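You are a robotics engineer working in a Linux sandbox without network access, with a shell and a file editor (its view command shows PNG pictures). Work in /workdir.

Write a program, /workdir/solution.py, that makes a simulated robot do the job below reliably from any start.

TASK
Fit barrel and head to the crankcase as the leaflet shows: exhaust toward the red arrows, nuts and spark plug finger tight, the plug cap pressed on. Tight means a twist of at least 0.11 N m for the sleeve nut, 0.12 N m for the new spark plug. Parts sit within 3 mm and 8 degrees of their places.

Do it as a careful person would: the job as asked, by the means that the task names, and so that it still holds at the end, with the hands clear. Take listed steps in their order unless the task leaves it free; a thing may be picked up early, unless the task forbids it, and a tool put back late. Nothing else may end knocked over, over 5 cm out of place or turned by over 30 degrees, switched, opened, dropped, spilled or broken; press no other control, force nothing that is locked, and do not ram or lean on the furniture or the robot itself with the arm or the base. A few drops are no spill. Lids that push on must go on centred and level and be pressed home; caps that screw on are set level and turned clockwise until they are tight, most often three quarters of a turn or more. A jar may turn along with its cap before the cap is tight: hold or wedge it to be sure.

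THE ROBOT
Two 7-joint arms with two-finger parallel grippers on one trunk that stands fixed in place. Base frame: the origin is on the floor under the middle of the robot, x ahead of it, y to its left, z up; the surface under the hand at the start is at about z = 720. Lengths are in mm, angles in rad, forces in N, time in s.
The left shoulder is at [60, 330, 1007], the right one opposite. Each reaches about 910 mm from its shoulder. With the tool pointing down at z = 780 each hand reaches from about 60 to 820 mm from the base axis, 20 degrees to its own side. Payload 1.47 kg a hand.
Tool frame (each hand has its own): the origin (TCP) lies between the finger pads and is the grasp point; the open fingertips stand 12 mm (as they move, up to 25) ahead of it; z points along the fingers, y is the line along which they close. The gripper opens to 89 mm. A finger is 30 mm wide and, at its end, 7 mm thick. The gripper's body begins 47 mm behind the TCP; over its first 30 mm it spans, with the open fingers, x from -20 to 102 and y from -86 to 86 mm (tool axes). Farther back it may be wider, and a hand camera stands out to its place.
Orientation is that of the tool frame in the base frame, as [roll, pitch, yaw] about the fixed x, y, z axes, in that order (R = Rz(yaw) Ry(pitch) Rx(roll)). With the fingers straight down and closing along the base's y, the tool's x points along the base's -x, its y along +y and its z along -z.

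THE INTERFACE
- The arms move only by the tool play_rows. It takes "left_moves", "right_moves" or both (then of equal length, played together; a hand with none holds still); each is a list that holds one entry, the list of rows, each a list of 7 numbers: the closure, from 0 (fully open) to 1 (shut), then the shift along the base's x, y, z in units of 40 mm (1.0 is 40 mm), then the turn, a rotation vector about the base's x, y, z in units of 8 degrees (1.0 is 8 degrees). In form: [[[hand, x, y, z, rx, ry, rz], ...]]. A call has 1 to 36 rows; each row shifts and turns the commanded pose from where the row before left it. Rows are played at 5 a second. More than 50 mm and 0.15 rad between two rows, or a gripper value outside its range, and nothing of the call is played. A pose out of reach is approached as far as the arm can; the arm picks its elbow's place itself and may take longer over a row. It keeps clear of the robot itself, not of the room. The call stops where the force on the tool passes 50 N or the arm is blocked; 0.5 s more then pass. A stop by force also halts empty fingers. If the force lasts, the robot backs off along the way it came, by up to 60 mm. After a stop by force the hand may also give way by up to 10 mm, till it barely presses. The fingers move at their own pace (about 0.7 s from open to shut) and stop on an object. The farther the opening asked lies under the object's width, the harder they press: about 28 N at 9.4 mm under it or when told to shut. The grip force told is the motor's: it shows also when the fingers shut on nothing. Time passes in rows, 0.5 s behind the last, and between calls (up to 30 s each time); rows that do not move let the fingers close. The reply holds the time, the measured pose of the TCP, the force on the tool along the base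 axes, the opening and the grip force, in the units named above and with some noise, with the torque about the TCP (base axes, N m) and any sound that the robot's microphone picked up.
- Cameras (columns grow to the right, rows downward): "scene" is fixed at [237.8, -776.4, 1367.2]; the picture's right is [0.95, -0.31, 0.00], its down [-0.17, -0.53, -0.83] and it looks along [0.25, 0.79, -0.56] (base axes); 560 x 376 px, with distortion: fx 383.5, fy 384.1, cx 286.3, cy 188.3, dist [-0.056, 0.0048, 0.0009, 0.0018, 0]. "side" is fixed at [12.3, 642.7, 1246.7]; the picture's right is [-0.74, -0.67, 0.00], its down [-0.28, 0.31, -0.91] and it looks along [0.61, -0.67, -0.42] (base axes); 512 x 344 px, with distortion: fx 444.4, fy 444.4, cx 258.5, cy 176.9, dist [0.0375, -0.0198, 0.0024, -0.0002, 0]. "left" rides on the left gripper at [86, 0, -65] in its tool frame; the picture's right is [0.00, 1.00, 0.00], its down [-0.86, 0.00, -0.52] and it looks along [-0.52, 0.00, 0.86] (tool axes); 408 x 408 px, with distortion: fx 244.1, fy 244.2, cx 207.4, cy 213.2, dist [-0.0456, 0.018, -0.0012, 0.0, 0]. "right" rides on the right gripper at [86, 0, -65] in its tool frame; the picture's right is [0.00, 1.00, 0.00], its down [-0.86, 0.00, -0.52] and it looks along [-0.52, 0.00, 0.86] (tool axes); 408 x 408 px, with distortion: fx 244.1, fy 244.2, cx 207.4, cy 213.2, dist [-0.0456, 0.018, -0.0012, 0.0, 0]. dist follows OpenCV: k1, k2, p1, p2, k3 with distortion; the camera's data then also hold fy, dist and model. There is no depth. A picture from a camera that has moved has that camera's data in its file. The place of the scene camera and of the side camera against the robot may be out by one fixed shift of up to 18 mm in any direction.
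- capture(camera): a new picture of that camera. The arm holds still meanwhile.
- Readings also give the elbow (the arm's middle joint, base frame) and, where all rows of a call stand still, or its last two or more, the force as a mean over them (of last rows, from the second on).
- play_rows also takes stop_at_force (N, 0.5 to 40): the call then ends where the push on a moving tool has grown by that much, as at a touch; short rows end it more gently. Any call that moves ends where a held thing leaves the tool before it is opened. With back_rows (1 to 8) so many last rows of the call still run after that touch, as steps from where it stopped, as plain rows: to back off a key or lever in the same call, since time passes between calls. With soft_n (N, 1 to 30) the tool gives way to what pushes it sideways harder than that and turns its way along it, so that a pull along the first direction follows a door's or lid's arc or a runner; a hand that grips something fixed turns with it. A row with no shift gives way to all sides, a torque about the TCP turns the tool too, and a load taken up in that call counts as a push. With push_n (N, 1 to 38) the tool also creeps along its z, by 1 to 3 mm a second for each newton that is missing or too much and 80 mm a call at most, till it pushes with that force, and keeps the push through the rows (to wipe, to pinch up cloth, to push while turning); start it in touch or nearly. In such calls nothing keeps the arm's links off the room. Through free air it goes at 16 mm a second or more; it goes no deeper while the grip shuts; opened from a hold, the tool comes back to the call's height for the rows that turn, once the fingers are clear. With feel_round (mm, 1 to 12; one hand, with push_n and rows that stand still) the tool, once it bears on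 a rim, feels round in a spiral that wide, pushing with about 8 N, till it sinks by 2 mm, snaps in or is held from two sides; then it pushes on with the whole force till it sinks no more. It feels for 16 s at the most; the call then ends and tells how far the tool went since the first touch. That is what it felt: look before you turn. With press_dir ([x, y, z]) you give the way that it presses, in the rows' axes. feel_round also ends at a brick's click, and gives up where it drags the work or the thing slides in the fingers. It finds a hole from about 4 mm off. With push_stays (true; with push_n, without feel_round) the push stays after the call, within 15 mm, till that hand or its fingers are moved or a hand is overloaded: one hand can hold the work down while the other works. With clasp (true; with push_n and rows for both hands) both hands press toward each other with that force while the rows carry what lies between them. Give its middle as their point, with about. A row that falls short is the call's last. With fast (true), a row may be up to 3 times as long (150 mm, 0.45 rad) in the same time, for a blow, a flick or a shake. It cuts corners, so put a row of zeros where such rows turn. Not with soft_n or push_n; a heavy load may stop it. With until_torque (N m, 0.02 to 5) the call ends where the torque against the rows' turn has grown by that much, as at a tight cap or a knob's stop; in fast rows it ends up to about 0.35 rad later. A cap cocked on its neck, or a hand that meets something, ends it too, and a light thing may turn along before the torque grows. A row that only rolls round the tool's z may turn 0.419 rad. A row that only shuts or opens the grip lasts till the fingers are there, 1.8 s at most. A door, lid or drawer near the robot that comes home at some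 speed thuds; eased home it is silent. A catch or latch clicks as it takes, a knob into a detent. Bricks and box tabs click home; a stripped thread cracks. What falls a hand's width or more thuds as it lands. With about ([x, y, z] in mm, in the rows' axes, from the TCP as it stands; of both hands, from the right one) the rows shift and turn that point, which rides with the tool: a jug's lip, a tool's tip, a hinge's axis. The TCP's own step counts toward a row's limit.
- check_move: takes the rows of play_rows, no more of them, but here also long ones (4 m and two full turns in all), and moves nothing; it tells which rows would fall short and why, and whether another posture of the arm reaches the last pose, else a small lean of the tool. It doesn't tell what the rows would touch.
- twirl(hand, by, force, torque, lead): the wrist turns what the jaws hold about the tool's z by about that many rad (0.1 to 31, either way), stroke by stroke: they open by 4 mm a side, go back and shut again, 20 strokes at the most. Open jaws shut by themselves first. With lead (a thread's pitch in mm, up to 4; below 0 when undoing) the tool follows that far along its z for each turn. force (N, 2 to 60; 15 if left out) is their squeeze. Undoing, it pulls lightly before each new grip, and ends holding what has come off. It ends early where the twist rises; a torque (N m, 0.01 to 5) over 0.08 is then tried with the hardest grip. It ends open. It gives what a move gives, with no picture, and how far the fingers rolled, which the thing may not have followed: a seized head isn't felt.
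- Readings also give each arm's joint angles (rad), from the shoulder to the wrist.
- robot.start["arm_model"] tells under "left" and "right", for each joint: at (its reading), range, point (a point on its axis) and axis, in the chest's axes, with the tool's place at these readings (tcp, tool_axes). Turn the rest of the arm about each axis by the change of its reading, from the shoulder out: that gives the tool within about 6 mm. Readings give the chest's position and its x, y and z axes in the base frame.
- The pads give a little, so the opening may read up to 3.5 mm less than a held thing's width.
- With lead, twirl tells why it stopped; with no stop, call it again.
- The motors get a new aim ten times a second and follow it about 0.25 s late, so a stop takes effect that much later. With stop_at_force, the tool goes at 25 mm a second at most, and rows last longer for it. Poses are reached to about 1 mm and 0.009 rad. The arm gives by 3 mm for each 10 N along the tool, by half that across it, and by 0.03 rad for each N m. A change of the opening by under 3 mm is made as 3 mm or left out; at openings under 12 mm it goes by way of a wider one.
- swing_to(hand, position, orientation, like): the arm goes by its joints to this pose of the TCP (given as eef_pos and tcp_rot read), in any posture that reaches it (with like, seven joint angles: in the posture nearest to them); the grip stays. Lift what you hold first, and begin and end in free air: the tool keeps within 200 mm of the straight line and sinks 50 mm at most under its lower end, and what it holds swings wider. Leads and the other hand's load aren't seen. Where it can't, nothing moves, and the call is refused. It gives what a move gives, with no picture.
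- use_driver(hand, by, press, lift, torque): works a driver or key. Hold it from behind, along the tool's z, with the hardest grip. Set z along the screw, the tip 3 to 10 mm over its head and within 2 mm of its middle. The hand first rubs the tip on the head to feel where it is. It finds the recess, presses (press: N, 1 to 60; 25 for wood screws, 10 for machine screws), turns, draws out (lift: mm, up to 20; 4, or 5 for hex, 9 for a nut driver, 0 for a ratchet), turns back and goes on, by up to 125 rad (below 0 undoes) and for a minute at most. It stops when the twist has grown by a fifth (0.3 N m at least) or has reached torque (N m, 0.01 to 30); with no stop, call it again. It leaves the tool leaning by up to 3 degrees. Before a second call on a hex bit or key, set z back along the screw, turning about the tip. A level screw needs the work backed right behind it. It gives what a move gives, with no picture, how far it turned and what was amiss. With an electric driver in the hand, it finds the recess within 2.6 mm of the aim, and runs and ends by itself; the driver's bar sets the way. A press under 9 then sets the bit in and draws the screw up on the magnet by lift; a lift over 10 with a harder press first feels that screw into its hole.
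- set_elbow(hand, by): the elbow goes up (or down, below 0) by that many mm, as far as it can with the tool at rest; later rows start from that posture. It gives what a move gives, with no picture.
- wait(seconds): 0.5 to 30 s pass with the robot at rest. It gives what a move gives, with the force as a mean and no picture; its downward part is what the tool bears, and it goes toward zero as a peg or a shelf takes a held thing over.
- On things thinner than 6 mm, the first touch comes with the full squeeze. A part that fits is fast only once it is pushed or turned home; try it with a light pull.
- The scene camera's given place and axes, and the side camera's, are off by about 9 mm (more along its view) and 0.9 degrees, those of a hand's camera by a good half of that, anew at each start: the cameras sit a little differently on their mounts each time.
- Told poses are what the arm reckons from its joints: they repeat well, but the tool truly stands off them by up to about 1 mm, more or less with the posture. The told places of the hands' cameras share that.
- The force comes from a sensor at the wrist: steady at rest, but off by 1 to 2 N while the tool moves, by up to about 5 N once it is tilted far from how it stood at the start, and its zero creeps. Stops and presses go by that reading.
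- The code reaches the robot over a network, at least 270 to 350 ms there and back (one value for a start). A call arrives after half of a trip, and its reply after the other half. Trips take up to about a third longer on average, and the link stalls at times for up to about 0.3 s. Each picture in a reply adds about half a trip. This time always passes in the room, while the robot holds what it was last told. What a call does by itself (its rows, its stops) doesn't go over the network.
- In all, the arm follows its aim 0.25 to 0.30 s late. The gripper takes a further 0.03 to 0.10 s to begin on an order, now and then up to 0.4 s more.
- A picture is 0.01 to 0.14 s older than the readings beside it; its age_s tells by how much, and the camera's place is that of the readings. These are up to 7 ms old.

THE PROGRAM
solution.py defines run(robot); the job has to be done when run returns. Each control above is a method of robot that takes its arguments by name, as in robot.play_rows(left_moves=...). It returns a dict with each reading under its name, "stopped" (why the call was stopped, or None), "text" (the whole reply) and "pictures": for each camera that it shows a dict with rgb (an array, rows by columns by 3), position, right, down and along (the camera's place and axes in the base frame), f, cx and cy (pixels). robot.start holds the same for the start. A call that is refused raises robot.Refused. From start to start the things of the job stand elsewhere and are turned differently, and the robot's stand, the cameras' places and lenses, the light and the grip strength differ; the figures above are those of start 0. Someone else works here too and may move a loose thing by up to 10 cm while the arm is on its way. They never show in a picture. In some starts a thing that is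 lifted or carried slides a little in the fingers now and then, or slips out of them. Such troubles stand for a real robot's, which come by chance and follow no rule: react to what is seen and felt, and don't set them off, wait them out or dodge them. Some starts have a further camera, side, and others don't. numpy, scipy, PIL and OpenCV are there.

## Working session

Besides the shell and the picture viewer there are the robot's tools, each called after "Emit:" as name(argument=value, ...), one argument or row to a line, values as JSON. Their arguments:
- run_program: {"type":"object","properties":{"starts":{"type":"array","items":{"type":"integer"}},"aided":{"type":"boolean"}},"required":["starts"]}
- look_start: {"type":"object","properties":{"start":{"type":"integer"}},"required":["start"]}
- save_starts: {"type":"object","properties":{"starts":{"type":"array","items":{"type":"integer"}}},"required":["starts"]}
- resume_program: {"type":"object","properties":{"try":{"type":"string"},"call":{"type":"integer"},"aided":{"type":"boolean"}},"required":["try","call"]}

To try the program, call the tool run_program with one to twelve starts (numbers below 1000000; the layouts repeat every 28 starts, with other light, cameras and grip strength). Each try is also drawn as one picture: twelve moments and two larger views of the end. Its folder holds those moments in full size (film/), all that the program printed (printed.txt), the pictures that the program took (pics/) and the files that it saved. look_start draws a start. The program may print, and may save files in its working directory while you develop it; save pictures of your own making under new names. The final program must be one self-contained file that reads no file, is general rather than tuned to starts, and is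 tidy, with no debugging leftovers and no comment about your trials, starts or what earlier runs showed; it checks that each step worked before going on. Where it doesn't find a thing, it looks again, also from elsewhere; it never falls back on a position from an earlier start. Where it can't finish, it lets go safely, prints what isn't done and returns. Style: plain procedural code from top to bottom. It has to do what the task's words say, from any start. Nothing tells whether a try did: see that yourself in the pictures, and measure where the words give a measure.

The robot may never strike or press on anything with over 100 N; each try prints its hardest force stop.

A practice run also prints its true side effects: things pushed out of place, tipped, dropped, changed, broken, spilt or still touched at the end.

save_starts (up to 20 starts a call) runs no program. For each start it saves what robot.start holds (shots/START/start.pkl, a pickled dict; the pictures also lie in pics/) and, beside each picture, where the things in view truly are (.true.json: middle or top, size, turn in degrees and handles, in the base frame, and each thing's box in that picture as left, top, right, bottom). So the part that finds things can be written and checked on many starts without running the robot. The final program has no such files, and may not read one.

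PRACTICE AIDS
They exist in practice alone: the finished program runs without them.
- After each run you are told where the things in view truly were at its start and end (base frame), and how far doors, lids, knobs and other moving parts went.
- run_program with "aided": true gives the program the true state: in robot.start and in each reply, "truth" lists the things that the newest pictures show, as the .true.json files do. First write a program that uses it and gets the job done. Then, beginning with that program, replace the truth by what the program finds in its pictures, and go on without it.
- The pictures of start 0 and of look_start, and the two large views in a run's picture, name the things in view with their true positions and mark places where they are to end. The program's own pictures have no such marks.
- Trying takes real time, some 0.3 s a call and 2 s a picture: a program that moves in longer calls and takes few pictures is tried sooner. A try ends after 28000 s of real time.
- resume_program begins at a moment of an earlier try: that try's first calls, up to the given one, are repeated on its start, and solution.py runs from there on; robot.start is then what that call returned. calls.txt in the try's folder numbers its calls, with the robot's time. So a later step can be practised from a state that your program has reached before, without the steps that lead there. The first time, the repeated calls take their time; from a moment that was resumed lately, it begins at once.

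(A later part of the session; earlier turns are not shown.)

```bash
cd /workdir; wc -l src/*.py; cat src/a_base.py
```

```text
  432 src/a_base.py
  295 src/b_vision.py
  280 src/c_plan.py
  313 src/d_find.py
  266 src/e_hand.py
  161 src/y_main.py
 1747 total
import cv2
import numpy as np
from scipy.ndimage import map_coordinates
from scipy.sparse.csgraph import dijkstra
from scipy.spatial.transform import Rotation

HANDS = ('left', 'right')
UP = np.array([0., 0., 1.])
OPEN = 88.8
CAMERA = np.array([86., 0., -65.])
STILL = (np.zeros(3), np.zeros(3))

# Heights in the base frame (mm).
BENCH, BOARD, PLATE, DECK, STUD_TOP = 720., 732., 740., 827.6, 938.
BARREL_TOP, HEAD_FOOT = 901., 902.8
STUDS = np.array([(27., 27., 0.), (27., -27., 0.), (-27., 27., 0.), (-27., -27., 0.)])

# Where the board's rails and pegs, fixed relative to the crankcase, hold a thin part's top.
HOLDERS = {'base gasket': [(70, 185, 745.5)], 'head gasket': [(70, 300, 745.5)],
           'washer': [(70, y, 743.6) for y in (-160, -210, -260, -310)]}

# What is known of the robot and the room; filled in as the job goes on.
W = {}


class Trouble(Exception):
    """A step did not work out; it may be tried again."""


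# ---------------------------------------------------------------- geometry

def turn(axis, degrees):
    return Rotation.from_rotvec(np.multiply.outer(np.radians(degrees), axis)).as_matrix()


def rotvec(R):
    return Rotation.from_matrix(R).as_rotvec()


def unit(v):
    return v / (np.linalg.norm(v, axis=-1, keepdims=True) + 1e-12)


def heading(v):
    return np.degrees(np.arctan2(v[1], v[0]))


def align(a, b):
    """The shortest turn that takes direction a to b."""
    axis = np.cross(a, b)
    return Rotation.from_rotvec(unit(axis) * np.arctan2(np.linalg.norm(axis), a @ b)).as_matrix()


def tool(yaw, tilt=0.):
    """Fingers down, camera on the side that yaw points to; a tilt leans the fingers that way."""
    return turn(UP, yaw) @ turn([0, -1, 0], tilt) @ np.diag([1., -1., -1.])


def tip(width):
    """How far the fingertips stand ahead of the TCP at this opening."""
    return np.sqrt(55 ** 2 - (width / 2 - 8.935) ** 2) - 29.84


def at(x, y, z):
    """A place given relative to the crankcase (x away from the exhaust side), at height z."""
    centre, R = W['engine']
    return R @ [x, y, 0.] + [centre[0], centre[1], z]


# -------------------------------------------------------------- kinematics

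def learn_arms(start):
    chest, axes = np.array(start['chest position']), np.array(start['chest axes']).T
    W['arm'] = {}
    for hand in HANDS:
        model = start['arm_model'][hand]
        axis = unit(np.array(model['axis']) @ axes.T)
        cross = np.cross(np.eye(3), axis[:, None])
        low, high = np.array(model['range']).T
        W['arm'][hand] = dict(at=np.array(model['at']), low=low + 0.03, high=high - 0.03, axis=axis, cross=cross,
                              square=cross @ cross, point=np.array(model['point']) @ axes.T + chest,
                              tcp=axes @ model['tcp'] + chest, R=axes @ np.array(model['tool_axes']).T)


def shoulder(hand):
    return W['arm'][hand]['point'][0]


def forward(hand, q):
    """Tool places and axes, joint places and axes, for rows of joint angles."""
    arm = W['arm'][hand]
    change = (q - arm['at'])[:, :, None, None]
    turns = np.eye(3) + np.sin(change) * arm['cross'] + (1 - np.cos(change)) * arm['square']
    R, shift = np.tile(np.eye(3), (len(q), 1, 1)), np.zeros((len(q), 3))
    points, axes = np.empty((2, len(q), 7, 3))
    for i in range(7):
        points[:, i], axes[:, i] = R @ arm['point'][i] + shift, R @ arm['axis'][i]
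        R = R @ turns[:, i]
        shift = points[:, i] - R @ arm['point'][i]
    return R @ arm['tcp'] + shift, R @ arm['R'], points, axes


def strain(hand, q):
    """How awkward postures are (elbow or wrist rolled, joints near their ends), and the slope of that."""
    arm = W['arm'][hand]
    weight, off = np.array([0, 0, 1., 0, 0.5, 0, 0.02]), q - [0, 0, -0.3, 0, 0, 0, 0]
    over = np.maximum(q - arm['high'] + 0.45, 0) + np.minimum(q - arm['low'] - 0.3, 0)
    return (weight * off ** 2 + 6 * over ** 2).sum(1), weight * off + 6 * over


def inverse(hand, p, R, q=None, steps=12):
    """Joint angles for rows of poses, and how far they fall short: as rows would move from q, else the easiest."""
    arm = W['arm'][hand]
    free = q is None
    if free:
        out = p - shoulder(hand)
        q = np.tile([0, 0.2, -0.3, 1.7, 0, 1.0, 0], (len(p), 1))
        q[:, 0] = np.arctan2(out[:, 1], out[:, 0]) * arm['axis'][0, 2] + 0.3
        _, seed, _, axes = forward(hand, q)
        twist = seed.transpose(0, 2, 1) @ R
        q[:, 6] = np.arctan2(twist[:, 1, 0] - twist[:, 0, 1], twist[:, 0, 0] + twist[:, 1, 1])
        q[:, 6] *= np.sign(axes[0, 6] @ seed[0, :, 2])
        steps = 36
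    q = np.array(np.broadcast_to(q, (len(p), 7)))
    for step in range(steps + 1):
        here, Rh, points, axes = forward(hand, q)
        error = np.c_[p - here, 300 * rotvec(R @ Rh.transpose(0, 2, 1))]
        if step == steps or (not free and np.abs(error).max() < 0.05):
            break
        J = np.concatenate([np.cross(axes, here[:, None] - points), 300 * axes], 2)
        damped = J.transpose(0, 2, 1) @ J + np.eye(6) * (30 + 40 * np.linalg.norm(error, axis=1))[:, None, None]
        pull = -0.3 * strain(hand, q)[1] if free and 4 < step < steps - 8 else 0 * q
        change = pull + (J @ np.linalg.solve(damped, (error - np.einsum('nj,njk->nk', pull, J))[..., None]))[..., 0]
        q = q + change * np.minimum(1, 0.4 / (np.abs(change).max(1, keepdims=True) + 1e-9))
        if free and step < 12:
            q[:, 6] = (q[:, 6] + np.pi) % (2 * np.pi) - np.pi
        else:
            q = np.clip(q, arm['low'], arm['high'])
    return q, np.linalg.norm(error, axis=1)


def usable(hand, q):
    """Whether postures leave room for small corrections: the elbow not straight, no joint at its end."""
    arm = W['arm'][hand]
    return (q[:, 3] > 0.6) & (q > arm['low'] + 0.06).all(1) & (q < arm['high'] - 0.06).all(1)


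# -------------------------------------------------------------- clearances

def block(centre, half_x, half_y, top, bottom=0., corner=0., R=None):
    """An upright box with rounded corners, lined up with the crankcase unless R is given."""
    R = W['engine'][1] if R is None else R
    return [centre[0], centre[1], R[0, 0], R[1, 0], half_x - corner, half_y - corner, corner, bottom, top]


def fixtures():
    """The board and what is fixed on and around it, by name."""
    found = {'bench': block(at(0, 0, 0), 2000, 2000, BENCH),
             'board': block(at(-30, 0, 0), 165, 390, BOARD),
             'plate': block(at(0, 0, 0), 75, 90, PLATE),
             'case': block(at(0, 0, 0), 54, 42, DECK, corner=12),
             'shaft': block(at(0, -6, 0), 12, 74, 792, 760),
             'shelf': block(at(450, 25, 0), 257, 385, 850, 805),
             'on shelf': block(at(500, 25, 0), 255, 385, 1050, 805),
             'left clutter': block(at(100, 800, 0), 300, 290, 930),
             'right clutter': block(at(0, -900, 0), 300, 290, 830),
             'far clutter': block(at(400, -600, 0), 260, 260, 790, corner=70),
             'stand': block([-100, 0], 250, 700, 750, R=np.eye(3)),
             'post': block([-100, 0], 40, 40, 1600, R=np.eye(3)),
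             'holder': block(at(-57, -180, 0), 12, 12, 749, corner=12)}
    for k, (x, y) in enumerate([(1, 0), (-1, 0), (0, 1), (0, -1)]):
        found['jig %d' % k] = block(at(81 * x, 96 * y, 0), 5 + 16 * abs(y), 5 + 16 * abs(x), 739)
        found['peg %d' % k] = block(at(*HOLDERS['washer'][k]), 6, 6, 743, corner=6)
    edge, R = W['leaflet'] or (at(158, 110, 0), W['engine'][1])
    for top, below in ((875, 850), (905, 875), (945, 905), (1000, 945), (1070, 1000), (1160, 1070)):
        found['leaflet %d' % top] = block(edge + R @ [98 + (below - 850) / 3, 85, 0], 100, 220, top, 850, R=R)
    for hand in HANDS:
        found[hand + ' arm base'] = block(shoulder(hand), 70, 70, 1080, corner=70)
    for name in ('base gasket', 'head gasket'):
        found['rails of ' + name] = block(at(*HOLDERS[name][0]), 35, 30, 744)
    return found


def part_block(part):
    p, R, kind = part['p'], part['R'], KINDS[part['kind']]
    if 'radius' not in kind:
        (x0, y0, _), (x1, y1, z1) = kind['box']
        return block(p + R @ [(x0 + x1) / 2, 0, 0], (x1 - x0) / 2, (y1 - y0) / 2, p[2] + z1, corner=8, R=R)
    half, radius, rise, run = kind['box'][1][2], kind['radius'], abs(R[2, 2]), np.hypot(*R[:2, 2])
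    return block(p, half * run + radius * rise, radius, p[2] + half * rise + radius * run, corner=2,
                 R=turn(UP, heading(R[:, 2])))


def obstacles(without=None, unseen=True):
    """The fixtures, the engine as far as it is built, the loose parts but for one, and room not yet looked into."""
    loose = [part_block(part) for part in W['loose'] if part is not without]
    return np.array([*W['fixtures'].values(), *sum(W['built'].values(), []), *loose, *W['unseen'] * unseen])


def other_arm(hand, q=None):
    """Blocks round the other arm, as it stands or in posture q."""
    p, _, points, _ = (v[0] for v in forward(other(hand), (joints(other(hand)) if q is None else q)[None]))
    balls = [(p + 95 * UP, 125)] + [(points[3] + share * (points[end] - points[3]), 75)
                                    for end in (1, 4) for share in (0, 0.35, 0.7, 1)]
    return np.array([block(middle, r, r, middle[2] + r, middle[2] - r, r, np.eye(3)) for middle, r in balls])


def gaps(balls, radii, blocks, far=40.):
    """For sets of balls (sets, balls, 3), the gap that each ball leaves to the nearest block, if that is not far."""
    low, high = balls.min((0, 1)) - radii.max() - far, balls.max((0, 1)) + radii.max() + far
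    least = np.full(balls.shape[:2], far + radii.max(), np.float32)
    x, y, z = np.moveaxis(balls.astype(np.float32), 2, 0)
    for cx, cy, cos, sin, hx, hy, corner, bottom, top in blocks.astype(np.float32):
        size = np.array([abs(cos) * hx + abs(sin) * hy, abs(sin) * hx + abs(cos) * hy]) + corner
        if top < low[2] or np.any([cx, cy] + size < low[:2]) or np.any([cx, cy] - size > high[:2]):
            continue
        a = np.abs((x - cx) * cos + (y - cy) * sin) - hx
        b = np.abs((y - cy) * cos - (x - cx) * sin) - hy
        side = np.hypot(np.maximum(a, 0), np.maximum(b, 0)) + np.minimum(np.maximum(a, b), 0) - corner
        over = np.maximum(z - top, bottom - z)
        least = np.minimum(least, np.hypot(np.maximum(side, 0), np.maximum(over, 0))
                           + np.minimum(np.maximum(side, over), 0))
    return least - radii


def hand_balls(width):
    """Balls (x, y, z, radius; tool frame) that cover the gripper; all but the fingers' include a margin."""
    half, end, swing = width / 2, tip(width), 0.85 * (1 - width / OPEN)
    balls = [(x, half + y, end - z, 0) for x in (-15, -7.5, 0, 7.5, 15)
             for y, z in ((0, 0), (7, 0), (7, 7), (12, 14), (12, 24), (12, 36), (0, 12))]
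    root = np.array([half + 9, end - 46])
    bend = [28 + 52 * np.cos(swing) - 23 * np.sin(swing), -92 + 52 * np.sin(swing) + 23 * np.cos(swing)]
    balls += [(0, *(root + t * (bend - root)), r) for t, r in ((0, 15), (0.5, 13), (1, 13))]
    balls += [(0, 34, -70, 28), (0, 26, -100, 35), (0, 16, -135, 41), (0, 48, -54, 11), (-46, 12, -90, 16),
              (-46, 12, -114, 16), (14, 22, -55, 13), (-14, 22, -55, 13)]
    balls += [(x, -y, z, r) for x, y, z, r in balls]
    balls += [(0, 0, -70, 28), (94, 0, -83, 29), (62, 0, -108, 14), (0, 0, -175, 48), (0, 0, -215, 48),
              (0, 0, -255, 50)]
    return np.array(balls, float)


def load_balls(hand):
    """Balls (tool frame) over the faces of what the hand holds."""
    held = W['held']
    if not held or held['hand'] != hand:
        return np.zeros((0, 4))
    grid = np.meshgrid(*[np.linspace(a, b, int((b - a) / 24) + 2) for a, b in zip(*KINDS[held['kind']]['box'])])
    points = np.stack(grid, -1).reshape(-1, 3) @ held['R'].T + held['p']
    return np.c_[points, np.zeros(len(points))]


def hand_gap(p, R, balls, blocks):
    return gaps(p[:, None] + balls[:, :3] @ R.transpose(0, 2, 1), balls[:, 3], blocks).min(1)


def arm_gap(hand, q, blocks):
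    points = forward(hand, q)[2]
    share = np.linspace(0, 1, 5)[:, None]
    balls = points[:, None, 4] * (1 - share) + points[:, None, 3] * share
    return gaps(balls, np.array([68., 60, 60, 62, 70]), blocks).min(1)


# ------------------------------------------------------------------ moving

def other(hand):
    return HANDS[hand == HANDS[0]]


def pose(hand):
    now = W['now']
    return np.array(now[hand + '_eef_pos'], float), Rotation.from_euler('xyz', now[hand + '_tcp_rot']).as_matrix()


def joints(hand):
    return np.array(W['now'][hand + '_joint angles'], float)


def opening(hand):
    return W['now'][hand + '_gripper_width']


def call(name, **arguments):
    try:
        W['now'] = getattr(W['robot'], name)(**arguments)
    except W['robot'].Refused as refusal:
        raise Trouble('%s was refused: %s' % (name, refusal))
    W['heard'] += str(W['now'].get('heard', ''))
    return W['now']['stopped']


def play(hand, steps, **options):
    """Plays steps of (shift in mm, rotation vector in rad); returns why they were stopped, if so."""
    closure = float(np.clip(1 - W['asked'][hand] / OPEN, 0, 1))
    rows = [[closure, *map(float, np.divide(d, 40)), *map(float, np.degrees(v) / 8)] for d, v in steps]
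    for first in range(0, len(rows), 36):
        if call('play_rows', **{hand + '_moves': [rows[first:first + 36]]}, **options):
            break
    return W['now']['stopped']


def jaws(hand, width):
    W['asked'][hand] = width
    play(hand, [STILL] * 2)


def move(hand, p, R=None, step=30., **options):
    """A straight move; returns why it was stopped, if so."""
    here, Rh = pose(hand)
    d, v = p - here, np.zeros(3) if R is None else rotvec(R @ Rh.T)
    n = int(max(1, np.ceil(np.linalg.norm(d) / step), np.ceil(np.linalg.norm(v) / 0.12)))
    return play(hand, [(d / n, v / n)] * n, **options)


def shift(hand, d, **options):
    return move(hand, pose(hand)[0] + d, **options)


def must_move(hand, p, R=None, **options):
    stopped = move(hand, p, R, **options)
    if stopped or np.linalg.norm(pose(hand)[0] - p) > 8:
        raise Trouble('the %s hand did not get where it was sent (%s)' % (hand, stopped))


def settle(hand, point, place, R, within=0.4):
    """Brings a point of the tool frame to a place as exactly as the joints' steps allow."""
    for attempt in range(14):
        p, Rh = pose(hand)
        error = place - p - Rh @ point
        angle = rotvec(R @ Rh.T)
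        if np.hypot(*error[:2]) < within * (1 + attempt / 14) and abs(error[2]) < 0.7 and np.abs(angle).max() < 0.006:
            return
        if attempt == 0:
            must_move(hand, place - R @ point, R, step=15)
        else:
            dither = W['dice'].normal(0, 0.001, 3)
            must_move(hand, p + 0.7 * error, Rotation.from_rotvec(0.6 * angle + dither).as_matrix() @ Rh)


def swing(hand, q, p=None, R=None, splits=2):
    """A joint move to posture q; a wide one is made in parts, so that it keeps to the way that was checked."""
    way, axes = forward(hand, np.linspace(joints(hand), q, 9))[:2]
    goal, Rg = (way[-1], axes[-1]) if p is None else (p, R)
    wide = (np.linalg.norm(way - np.linspace(way[0], way[-1], 9), axis=1).max() > 140
            or way[:, 2].min() < min(way[0, 2], way[-1, 2]) - 30)
    if not (wide and splits):
        try:
            stopped = call('swing_to', hand=hand, position=goal.tolist(), like=q.tolist(),
                           orientation=Rotation.from_matrix(Rg).as_euler('xyz').tolist())
        except Trouble:
            if not splits:
                raise
        else:
            if stopped or np.linalg.norm(pose(hand)[0] - goal) > (25 if p is None else 8):
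                raise Trouble('the %s arm did not get where it was sent (%s)' % (hand, stopped))
            return
    swing(hand, (joints(hand) + q) / 2, splits=splits - 1)
    swing(hand, q, p, R, splits - 1)


def posture_gaps(hand, q, balls, blocks):
    return np.minimum(hand_gap(*forward(hand, q)[:2], balls, blocks), arm_gap(hand, q, blocks))


def free_way(hand, a, b, balls, blocks):
    """Whether a joint move keeps its distance from all blocks; near its two ends a smaller one will do."""
    length = np.abs(b - a).max()
    way = np.linspace(0, 1, int(length / 0.03) + 4)
    gap = posture_gaps(hand, a + np.outer(way, b - a), balls, blocks)
    return np.all(gap >= np.minimum(18, np.minimum(gap[0] + 40 * length * way, gap[-1] + 40 * length * (1 - way)) - 2))


def headroom(hand, q, balls, blocks):
    """How far straight up from posture q the hand has the most room for a swing, and the posture there."""
    lifts = np.arange(0., 81, 8)
    p, R = forward(hand, np.tile(q, (len(lifts), 1)))[:2]
    above, short = inverse(hand, p + np.outer(lifts, UP), R, q)
    gap = posture_gaps(hand, above, balls, blocks)
    open_way = np.cumprod((lifts == 0) | (short < 0.5) & usable(hand, above) & (gap > min(gap[0] - 1, 3)))
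    best = np.argmax(np.where(open_way, np.minimum(gap, 22) - lifts / 50, -np.inf))
    return lifts[best], above[best]


def find_way(hand, start, goal, balls, blocks):
    """The stops of the shortest free way between two postures, over postures drawn by lot; None if there is none."""
    dice = W['dice']
    seeds = np.linspace(start, goal, 5)[dice.choice(5, 150, p=[0.3, 0.1, 0.2, 0.1, 0.3])]
    places, axes = forward(hand, seeds)[:2]
    away = dice.random((150, 1)) * UP - dice.random((150, 1)) * axes[:, :, 2] + dice.normal(0, 0.35, (150, 3))
    places += unit(away) * dice.uniform(4, 17, (150, 1)) ** 2
    places[:, 2] = np.minimum(places[:, 2], 1170)
    stops = np.vstack([W['home'][hand], inverse(hand, places, axes, seeds, 15)[0]])
    stops = np.vstack([start, goal, stops[usable(hand, stops) & (posture_gaps(hand, stops, balls, blocks) > 8)]])
    lengths, checked = np.abs(stops[:, None] - stops).max(2) + 0.7, set()
    while len(checked) < 400:
        before, way = dijkstra(lengths, indices=1, return_predecessors=True)[1], [0]
        if before[0] < 0:
            break
        while way[-1] != 1:
            way.append(before[way[-1]])
        for a, b in sorted(set(zip(way, way[1:])) - checked, key=min):
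            checked |= {(a, b)}
            if not free_way(hand, stops[a], stops[b], balls, blocks):
                lengths[a, b] = lengths[b, a] = np.inf
                break
        else:
            return stops[way[1:-1]]
    return None


def travel(hand, q, p=None, R=None):
    """Takes the arm to posture q (that of pose p, R); it leaves and enters tight places straight up and down."""
    blocks = np.vstack([obstacles(), other_arm(hand)])
    balls = np.vstack([hand_balls(max(opening(hand), 12)), load_balls(hand)])
    if free_way(hand, joints(hand), q, balls, blocks):
        return swing(hand, q, p, R)
    lift, _ = headroom(hand, joints(hand), balls, blocks)
    drop, above = (0, q) if p is None else headroom(hand, q, balls, blocks)
    if lift:
        must_move(hand, pose(hand)[0] + lift * UP, step=15)
    for _ in range(3):
        stops = find_way(hand, joints(hand), above, balls, blocks)
        if stops is not None:
            for stop in stops:
                swing(hand, stop)
            swing(hand, above, None if p is None else p + drop * UP, R)
            return must_move(hand, p, R, step=15) if drop else None
    raise Trouble('no free way for the %s arm' % hand)


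def park(hand):
    if np.abs(joints(hand) - W['home'][hand]).max() > 0.25:
        travel(hand, W['home'][hand])
```

```bash
cd /workdir; cat src/b_vision.py
```

```text
# ---------------------------------------------------------------- pictures

def as_view(picture, hand=None):
    """A picture with its camera's place and axes; a hand's camera is placed by its measured mount."""
    u, _, v = np.linalg.svd(np.array([picture['right'], picture['down'], picture['along']], float).T)
    view = dict(rgb=picture['rgb'].astype(np.float32), place=np.array(picture['position'], float), axes=u @ v,
                K=np.array([[picture['f'], 0, picture['cx']], [0, picture.get('fy', picture['f']), picture['cy']],
                            [0, 0, 1]]), dist=np.array(picture.get('dist', [0] * 5), float), hand=hand)
    view['hidden'] = np.zeros(view['rgb'].shape[:2], np.uint8)
    if hand:
        view['tool'], view['width'] = pose(hand), opening(hand)
        if hand in W['mount']:
            mount(view, *W['mount'][hand])
        hide_fingers(view)
    return view


def mount(view, place, axes):
    p, R = view['tool']
    view['place'], view['axes'] = p + R @ place, R @ axes


def hide_fingers(view):
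    p, R = view['tool']
    half, end = view['width'] / 2, tip(view['width'])
    view['hidden'][:] = 0
    for side in (1, -1):
        for corners in (((0, 1), (7, 1), (0, 18), (7, 18)), ((0, 15), (12, 15), (0, 50), (12, 50)),
                        ((0, 42), (17, 42), (0, 70), (50, 70))):
            points = np.array([(x, side * (half + y), end - z) for x in (-15.5, 15.5) for y, z in corners])
            hull = cv2.convexHull(np.round(project(view, points @ R.T + p)).astype(np.int32))
            cv2.fillConvexPoly(view['hidden'], hull, 1)
    view['hidden'] = cv2.dilate(view['hidden'], np.ones((5, 5), np.uint8))


def look(camera):
    return as_view(W['robot'].capture(camera=camera)['pictures'][camera], camera if camera in HANDS else None)


def project(view, points):
    local = (points - view['place']) @ view['axes']
    x, y = np.moveaxis(local[..., :2] / np.maximum(local[..., 2:], 5), -1, 0)
    k1, k2, p1, p2, k3 = view['dist']
    r2 = np.minimum(x * x + y * y, 3)
    scale, K = 1 + r2 * (k1 + r2 * (k2 + r2 * k3)), view['K']
    return np.stack([K[0, 0] * (x * scale + 2 * p1 * x * y + p2 * (r2 + 2 * x * x)) + K[0, 2],
                     K[1, 1] * (y * scale + p1 * (r2 + 2 * y * y) + 2 * p2 * x * y) + K[1, 2]], -1)


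def on_level(view, pixels, z):
    """Where the rays through these pixels meet the height z."""
    flat = cv2.undistortPoints(np.reshape(pixels, (-1, 1, 2)).astype(float), view['K'], view['dist'])[:, 0]
    rays = np.c_[flat, np.ones(len(flat))] @ view['axes'].T
    return view['place'] + rays * ((z - view['place'][2]) / np.minimum(rays[:, 2], -1e-3))[:, None]


def in_sight(view, pixels):
    rows, columns = view['hidden'].shape
    u, v = np.moveaxis(np.round(pixels).astype(int), -1, 0)
    return ((u > 2) & (v > 2) & (u < columns - 3) & (v < rows - 3)
            & (view['hidden'][v.clip(0, rows - 1), u.clip(0, columns - 1)] == 0))


def sample(image, pixels):
    return map_coordinates(image, [pixels[..., 1], pixels[..., 0]], order=1, mode='nearest')


def channel(view, kind):
    """An image in which things of one kind are bright; the board's wood, lit or shaded, is about nil."""
    if kind not in view:
        raw = np.moveaxis(view['rgb'], 2, 0)
        r, g, b = raw / W['wood'].get(view['hand'], WOOD)[:, None, None]
        glint = np.clip(2 * (raw[1] - 220), 0, 50) * np.clip((raw[1] - raw[2] - 30) / 20, 0, 1)
        view[kind] = {'light': lambda: 12 * np.sqrt(raw.mean(0)), 'white': lambda: 12 * np.sqrt(raw.min(0)),
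                      'dark': lambda: -channel(view, 'light'), 'grey': lambda: (r + g + b) / 3,
                      'brass': lambda: (r + g) / 2 - b + glint, 'red': lambda: r - g, 'steel': lambda: b - r,
                      'green': lambda: 1.3 * g - r - 0.3 * b, 'orange': lambda: r - (g + b) / 2}[kind]()
    return view[kind]


def seen(view, kind, points):
    return sample(channel(view, kind), project(view, points))


def tint(view, kind, points):
    """A colour channel's share of the brightness at these points."""
    return seen(view, kind, points).mean() / (seen(view, 'grey', points).mean() + 3)


WOOD = np.array([1.22, 1.03, 0.75], np.float32)


# ------------------------------------------------------------------ shapes
# A flat shape is rows of (point, outward direction) along level edges; a solid one is a list of convex pieces.

def line(a, b, out, count):
    share = (np.arange(count)[:, None] + 0.5) / count
    return np.c_[np.array(a) * (1 - share) + np.array(b) * share, np.tile(out, (count, 1))]


def ring(radius, z=0., count=24, middle=(0, 0, 0)):
    """A disc's edge, or with a negative radius a hole's."""
    out = turn(UP, (np.arange(count) + 0.5) * 360 / count)[:, :, 0]
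    return np.c_[out * abs(radius) + middle + z * UP, out * np.sign(radius)]


def rectangle(half_x, half_y, corner, z=0., count=10):
    edges = []
    for k, (a, b) in enumerate([(half_x, half_y), (half_y, half_x)] * 2):
        side = line([a, corner - b + 1, z], [a, b - corner - 1, z], [1, 0, 0], count)
        if corner:
            side = np.vstack([side, ring(corner, z, 12, (a - corner, b - corner, 0))[:3]])
        edges.append((side.reshape(-1, 3) @ turn(UP, 90 * k).T).reshape(-1, 6))
    return np.vstack(edges)


def stud_holes(z=0.):
    return np.vstack([ring(-4.3, z, 12, stud) for stud in STUDS])


def fin(start, end, y, z):
    count = max(2, int((end - start) / 5))
    ends = [[x, y, z, out, 0, 0] for x, out in ((start, -1), (end, 1)) if abs(x) != 22] * 2
    return np.vstack([line([start + 1, y + 1.2 * s, z], [end - 1, y + 1.2 * s, z], [0, s, 0], count)
                      for s in (1, -1)] + [ends])


def prism(profile, sides=20):
    """The convex body with these (radius, height) along its z."""
    out = turn(UP, np.arange(sides) * 360 / sides)[:, :, 0]
    return np.vstack([out * radius + z * UP for radius, z in profile])


def edge_points(view, shape, p, R):
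    """Points of a shape's outline in its own frame, and the outward direction of each in the picture."""
    if not isinstance(shape, list):
        points, out = shape[:, :3] @ R.T + p, shape[:, 3:6] @ R.T
        pixels = project(view, points)
        along = shape[:, 6:] if shape.shape[1] > 6 else np.cross(shape[:, 3:6], UP)
        normal = unit(project(view, points + 0.2 * along @ R.T) - pixels)[:, ::-1] * [1, -1]
        return shape[:, :3], normal * np.sign(((project(view, points + 0.2 * out) - pixels) * normal).sum(1))[:, None]
    corners = [project(view, piece @ R.T + p).astype(np.float32) for piece in shape]
    hulls = [cv2.convexHull(c, returnPoints=False)[:, 0] for c in corners]
    points, normals = [], []
    for k, (piece, pixels, hull) in enumerate(zip(shape, corners, hulls)):
        loop = np.r_[hull, hull[0]]
        sides = np.diff(pixels[loop], axis=0)
        way = np.r_[0, np.cumsum(np.linalg.norm(sides, axis=1))]
        marks = np.arange(0.5, way[-1], max(2., way[-1] / 90))
        side = np.searchsorted(way, marks) - 1
        share = ((marks - way[side]) / (way[side + 1] - way[side]))[:, None]
        spots = pixels[loop[side]] + share * sides[side]
        keep = [all(cv2.pointPolygonTest(corners[j][hulls[j]], tuple(map(float, spot)), True) < -1
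                    for j in range(len(shape)) if j != k) for spot in spots]
        points.append((piece[loop[side]] * (1 - share) + piece[loop[side + 1]] * share)[keep])
        normals.append((unit(sides[side])[:, ::-1] * [1, -1])[keep])
    return np.vstack(points), np.vstack(normals)


def find_edges(view, kind, pixels, normals, span):
    """The steepest fall of a channel along each normal, and its strength."""
    steps = np.arange(-span - 1, span + 1.01, 0.25)
    track = pixels[:, None] + steps[:, None] * normals[:, None]
    across = (normals[:, ::-1] * [1, -1])[:, None]
    values = sum(sample(channel(view, kind), track + k * across) for k in (-0.8, 0, 0.8)) / 3
    fall = (values[:, :-6] - values[:, 6:]) * in_sight(view, track[:, 3:-3])
    best = fall[:, 1:-1].argmax(1) + 1
    strength = fall[np.arange(len(best)), best]
    weight = np.maximum(fall - 0.5 * strength[:, None], 0) * (np.abs(np.arange(fall.shape[1]) - best[:, None]) <= 6)
    found = pixels + normals * ((weight * steps[3:-3]).sum(1) / (weight.sum(1) + 1e-9))[:, None]
    clean = (best > 1) & (best < fall.shape[1] - 2) & in_sight(view, found - normals) & in_sight(view, found + normals)
    return found, strength * clean


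def match(view, shape, kind, p, R, span):
    """Pairs points of the shape with edges in the picture; also tells how many were in sight."""
    points, normals = edge_points(view, shape, p, R)
    pixels = project(view, points @ R.T + p)
    shown = in_sight(view, pixels)
    if shown.sum() < 4:
        return points[:0], normals[:0], pixels[:0], 0
    found, strength = find_edges(view, kind, pixels[shown], normals[shown], span)
    good = strength > max(0.25 * np.percentile(strength, 70), 1.5)
    return points[shown][good], normals[shown][good], found[good], shown.sum()


LEVEL = (20, 20, 0, 0, 0, 20)
FREE = (20, 20, 20, 20, 20, 20)


def fit(views, shape, kind, p, R, doubt=LEVEL, spans=(8, 5, 3, 2), basis=np.eye(3)):
    """Fits a shape's pose to pictures. doubt: how far (mm, degrees, in the basis) the guess may be out.

    Returns the place, the axes and the share of the outline in sight that lies on edges."""
    free = np.flatnonzero(doubt)
    doubt, x = np.array(doubt, float)[free], np.zeros(len(free))

    def moved(x):
        full = np.zeros(6)
        full[free] = x
        return p + basis @ full[:3], Rotation.from_rotvec(basis @ np.radians(full[3:])).as_matrix() @ R

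    def misses(x):
        place, axes = moved(x)
        return np.concatenate([((project(view, points @ axes.T + place) - found) * normals).sum(1)
                               for view, (points, normals, found, _) in zip(views, pairs)])

    for span in spans:
        pairs = [match(view, shape, kind, *moved(x), span) for view in views]
        if sum(len(pair[0]) for pair in pairs) < 8:
            return (*moved(x), 0.)
        for _ in range(4):
            miss = misses(x)
            J = np.array([misses(x + 0.02 * step) - miss for step in np.eye(len(x))]).T / 0.02
            weight = 1 / (1 + (miss / max(span / 5, 0.4)) ** 2)
            x = x - np.linalg.solve(J.T * weight @ J + np.diag(1 / doubt ** 2), J.T * weight @ miss + x / doubt ** 2)
    return (*moved(x), (np.abs(misses(x)) < 0.7).sum() / max(sum(pair[3] for pair in pairs), 12))


PLATE_EDGE = rectangle(75, 90, 0, count=25)
PLATE_BODY = [np.array([(x, y, z) for x in (-75., 75.) for y in (-90, 90) for z in (-8, 0)])]
BARREL = np.vstack([rectangle(44.9, 44.9, 16), ring(-23.4, count=40), stud_holes()])
BOSS = np.vstack([ring(13.7, 37.2, 40), ring(-7.15, 37.2, 30)])
HEAD = np.vstack([BOSS] + [fin(*sorted((s * 22, s * 43.7)), y, 27.6) for s in (1, -1) for y in (0, 7.96, -7.96)]
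                 + [fin(a, b, s * y, z) for s in (1, -1) for a, b, y, z in (
                     (-19.8, 19.8, 15.9, 27.6), (34, 43.7, 15.9, 27.6), (-43.7, -34, 15.9, 27.6),
                     (-14.2, 14.2, 23.8, 27.6), (-15.2, 15.2, 32.8, 24.4), (-38, 38, 40.85, 24.4))])
WASHER = np.vstack([ring(8.4), ring(-4.4, count=16)])
NUT = [prism([(8.05, -17), (8.05, 17)], 6)]
PLUG = [prism([(5.2, -33.5), (5.3, -21.8)]), prism([(9.2, -21.8), (9.2, -14.8)]),
        prism([(12.1, -14.8), (12.1, -4.8)], 6), prism([(5.7, -4.8), (5.4, 24), (3.5, 26.3)]),
        prism([(2.4, 26), (2.4, 33.5)])]
CAP = [prism([(9.6, -22.9), (10, -21.5), (10, 19), (6.5, 22.9)])]
INSULATOR = np.vstack([line([a, s * radius, 0], [b, s * radius, 0], [0, s, 0], count) for s in (1, -1)
                       for a, b, radius, count in ((-3, 24, 5.6, 12), (-14, -6, 11, 3))]
                      + [line([26, -4, 0], [26, 4, 0], [1, 0, 0], 3)])
LEAFLET_EDGE = line([0, -110, 0], [0, 110, 0], [-1, 0, 0], 60)


def gasket(half, corner, bore):
    return np.vstack([rectangle(half, half, corner), ring(-bore, count=40), stud_holes()])


def rod(radius, half):
    return (-radius, -radius, -half), (radius, radius, half)


# Each kind of part: its outline, the channel that shows it, its box, its width in the fingers and by how much less they
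# are asked to open. The height of its origin when it rests on a top (rest), first meets what it slides onto (entry), is
# let go there (low) and is home. The force (N) that shows a miss at the entry, and the step and force to slide it down.
KINDS = {
    'base gasket': dict(shape=gasket(40, 12, 27.3), colour='green', box=((-40, -40, -1.5), (40, 40, 0)), width=80,
                        squeeze=6, rest=1.5, entry=939.5, low=897, home=829.1, touch=2, step=10, push=3),
    'barrel': dict(shape=BARREL, colour='light', box=((-70, -45, -83), (45, 45, 0)), width=27,
                   squeeze=27, rest=83, entry=1010, low=BARREL_TOP, home=BARREL_TOP, touch=4, step=8, push=8),
    'head gasket': dict(shape=gasket(38, 11, 23.8), colour='orange', box=((-38, -38, -1.5), (38, 38, 0)), width=76,
                        squeeze=6, rest=1.5, entry=939.5, low=913.5, home=HEAD_FOOT, touch=2, step=10, push=3),
    'head': dict(shape=HEAD, colour='light', box=((-45, -45, 0), (45, 45, 37.2)), width=85,
                 squeeze=15, rest=0, entry=STUD_TOP, low=HEAD_FOOT, home=HEAD_FOOT, touch=3.5, step=8, push=7),
    'washer': dict(shape=WASHER, colour='steel', box=((-8.4, -8.4, -1.6), (8.4, 8.4, 0)), width=16.8,
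                   squeeze=4.8, rest=1.6, entry=939.6, low=936.2, home=918.1, touch=2, step=1, push=2),
    'nut': dict(shape=NUT, colour='brass', box=rod(8, 17), width=16, radius=8, hold=10,
                squeeze=14, rest=7, entry=955, low=947.5, home=935.4, touch=2.5, step=1.5, push=3),
    'plug': dict(shape=PLUG, colour='steel', box=rod(12, 33.5), width=11.2, radius=12, hold=17,
                 squeeze=11.2, rest=10.5, entry=973.5, low=967.5, home=961.8, touch=2.5, step=1, push=3),
    'cap': dict(shape=CAP, colour='red', box=rod(10, 25.5), width=20, radius=10, hold=9,
                squeeze=12, rest=10, entry=1018.2, low=991, home=988, touch=2.5, step=2, push=7)}


def finger_edges(width):
    """The straight edges that the two fingers show to the hand's camera, in the tool frame."""
    half, end, edges = width / 2, tip(width), []
    for side in ([1, 1, 1], [1, -1, 1]):
        for a, b, out, count in (((10, 0.11, -2.14), (-8, 0.11, -2.14), (0, -1, 0), 12),
                                 ((-14.93, 0.13, -8), (-14.93, 0.13, -27), (0, -1, 0), 12),
                                 ((15.61, 6.8, -7), (15.61, 6.8, -16), (0, 1, 0), 10),
                                 ((14.76, 3, -2.44), (14.76, 6, -2.44), (0, 0, 1), 8),
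                                 ((7.62, 13.75, -20), (7.62, 13.75, -35), (0, 1, 0), 10)):
            a, b = (np.add(point, [0, half, end]) * side for point in (a, b))
            edges.append(np.c_[line(a, b, np.multiply(out, side), count), np.tile(unit(b - a), (count, 1))])
    return np.vstack(edges)


def mount_from_fingers(view):
    """The camera's place and axes in the tool frame, from where it sees the fingers, and how well they fit."""
    p, R = view['tool']
    own = dict(view, place=R.T @ (view['place'] - p), axes=R.T @ view['axes'], hidden=0 * view['hidden'])
    shape, ray = finger_edges(view['width']), unit(15 * UP - own['place'])
    guesses = [fit([own], shape, 'dark', far * ray + high * np.cross(ray, [0, 1, 0]) + [0, side, 0], np.eye(3),
                   (8, 8, 8, 0, 0, 0), (9, 6, 3)) for far in (-14, -5, 5, 14) for high in (-5, 0, 5) for side in (-4, 4)]
    best = max(guesses, key=lambda guess: guess[2])[0]
    shifted, turned, score = fit([own], shape, 'dark', best, np.eye(3), (8, 8, 8, 1.5, 1.5, 1.5), (4, 2, 2))
    return turned.T @ (own['place'] - shifted), turned.T @ own['axes'], score
```

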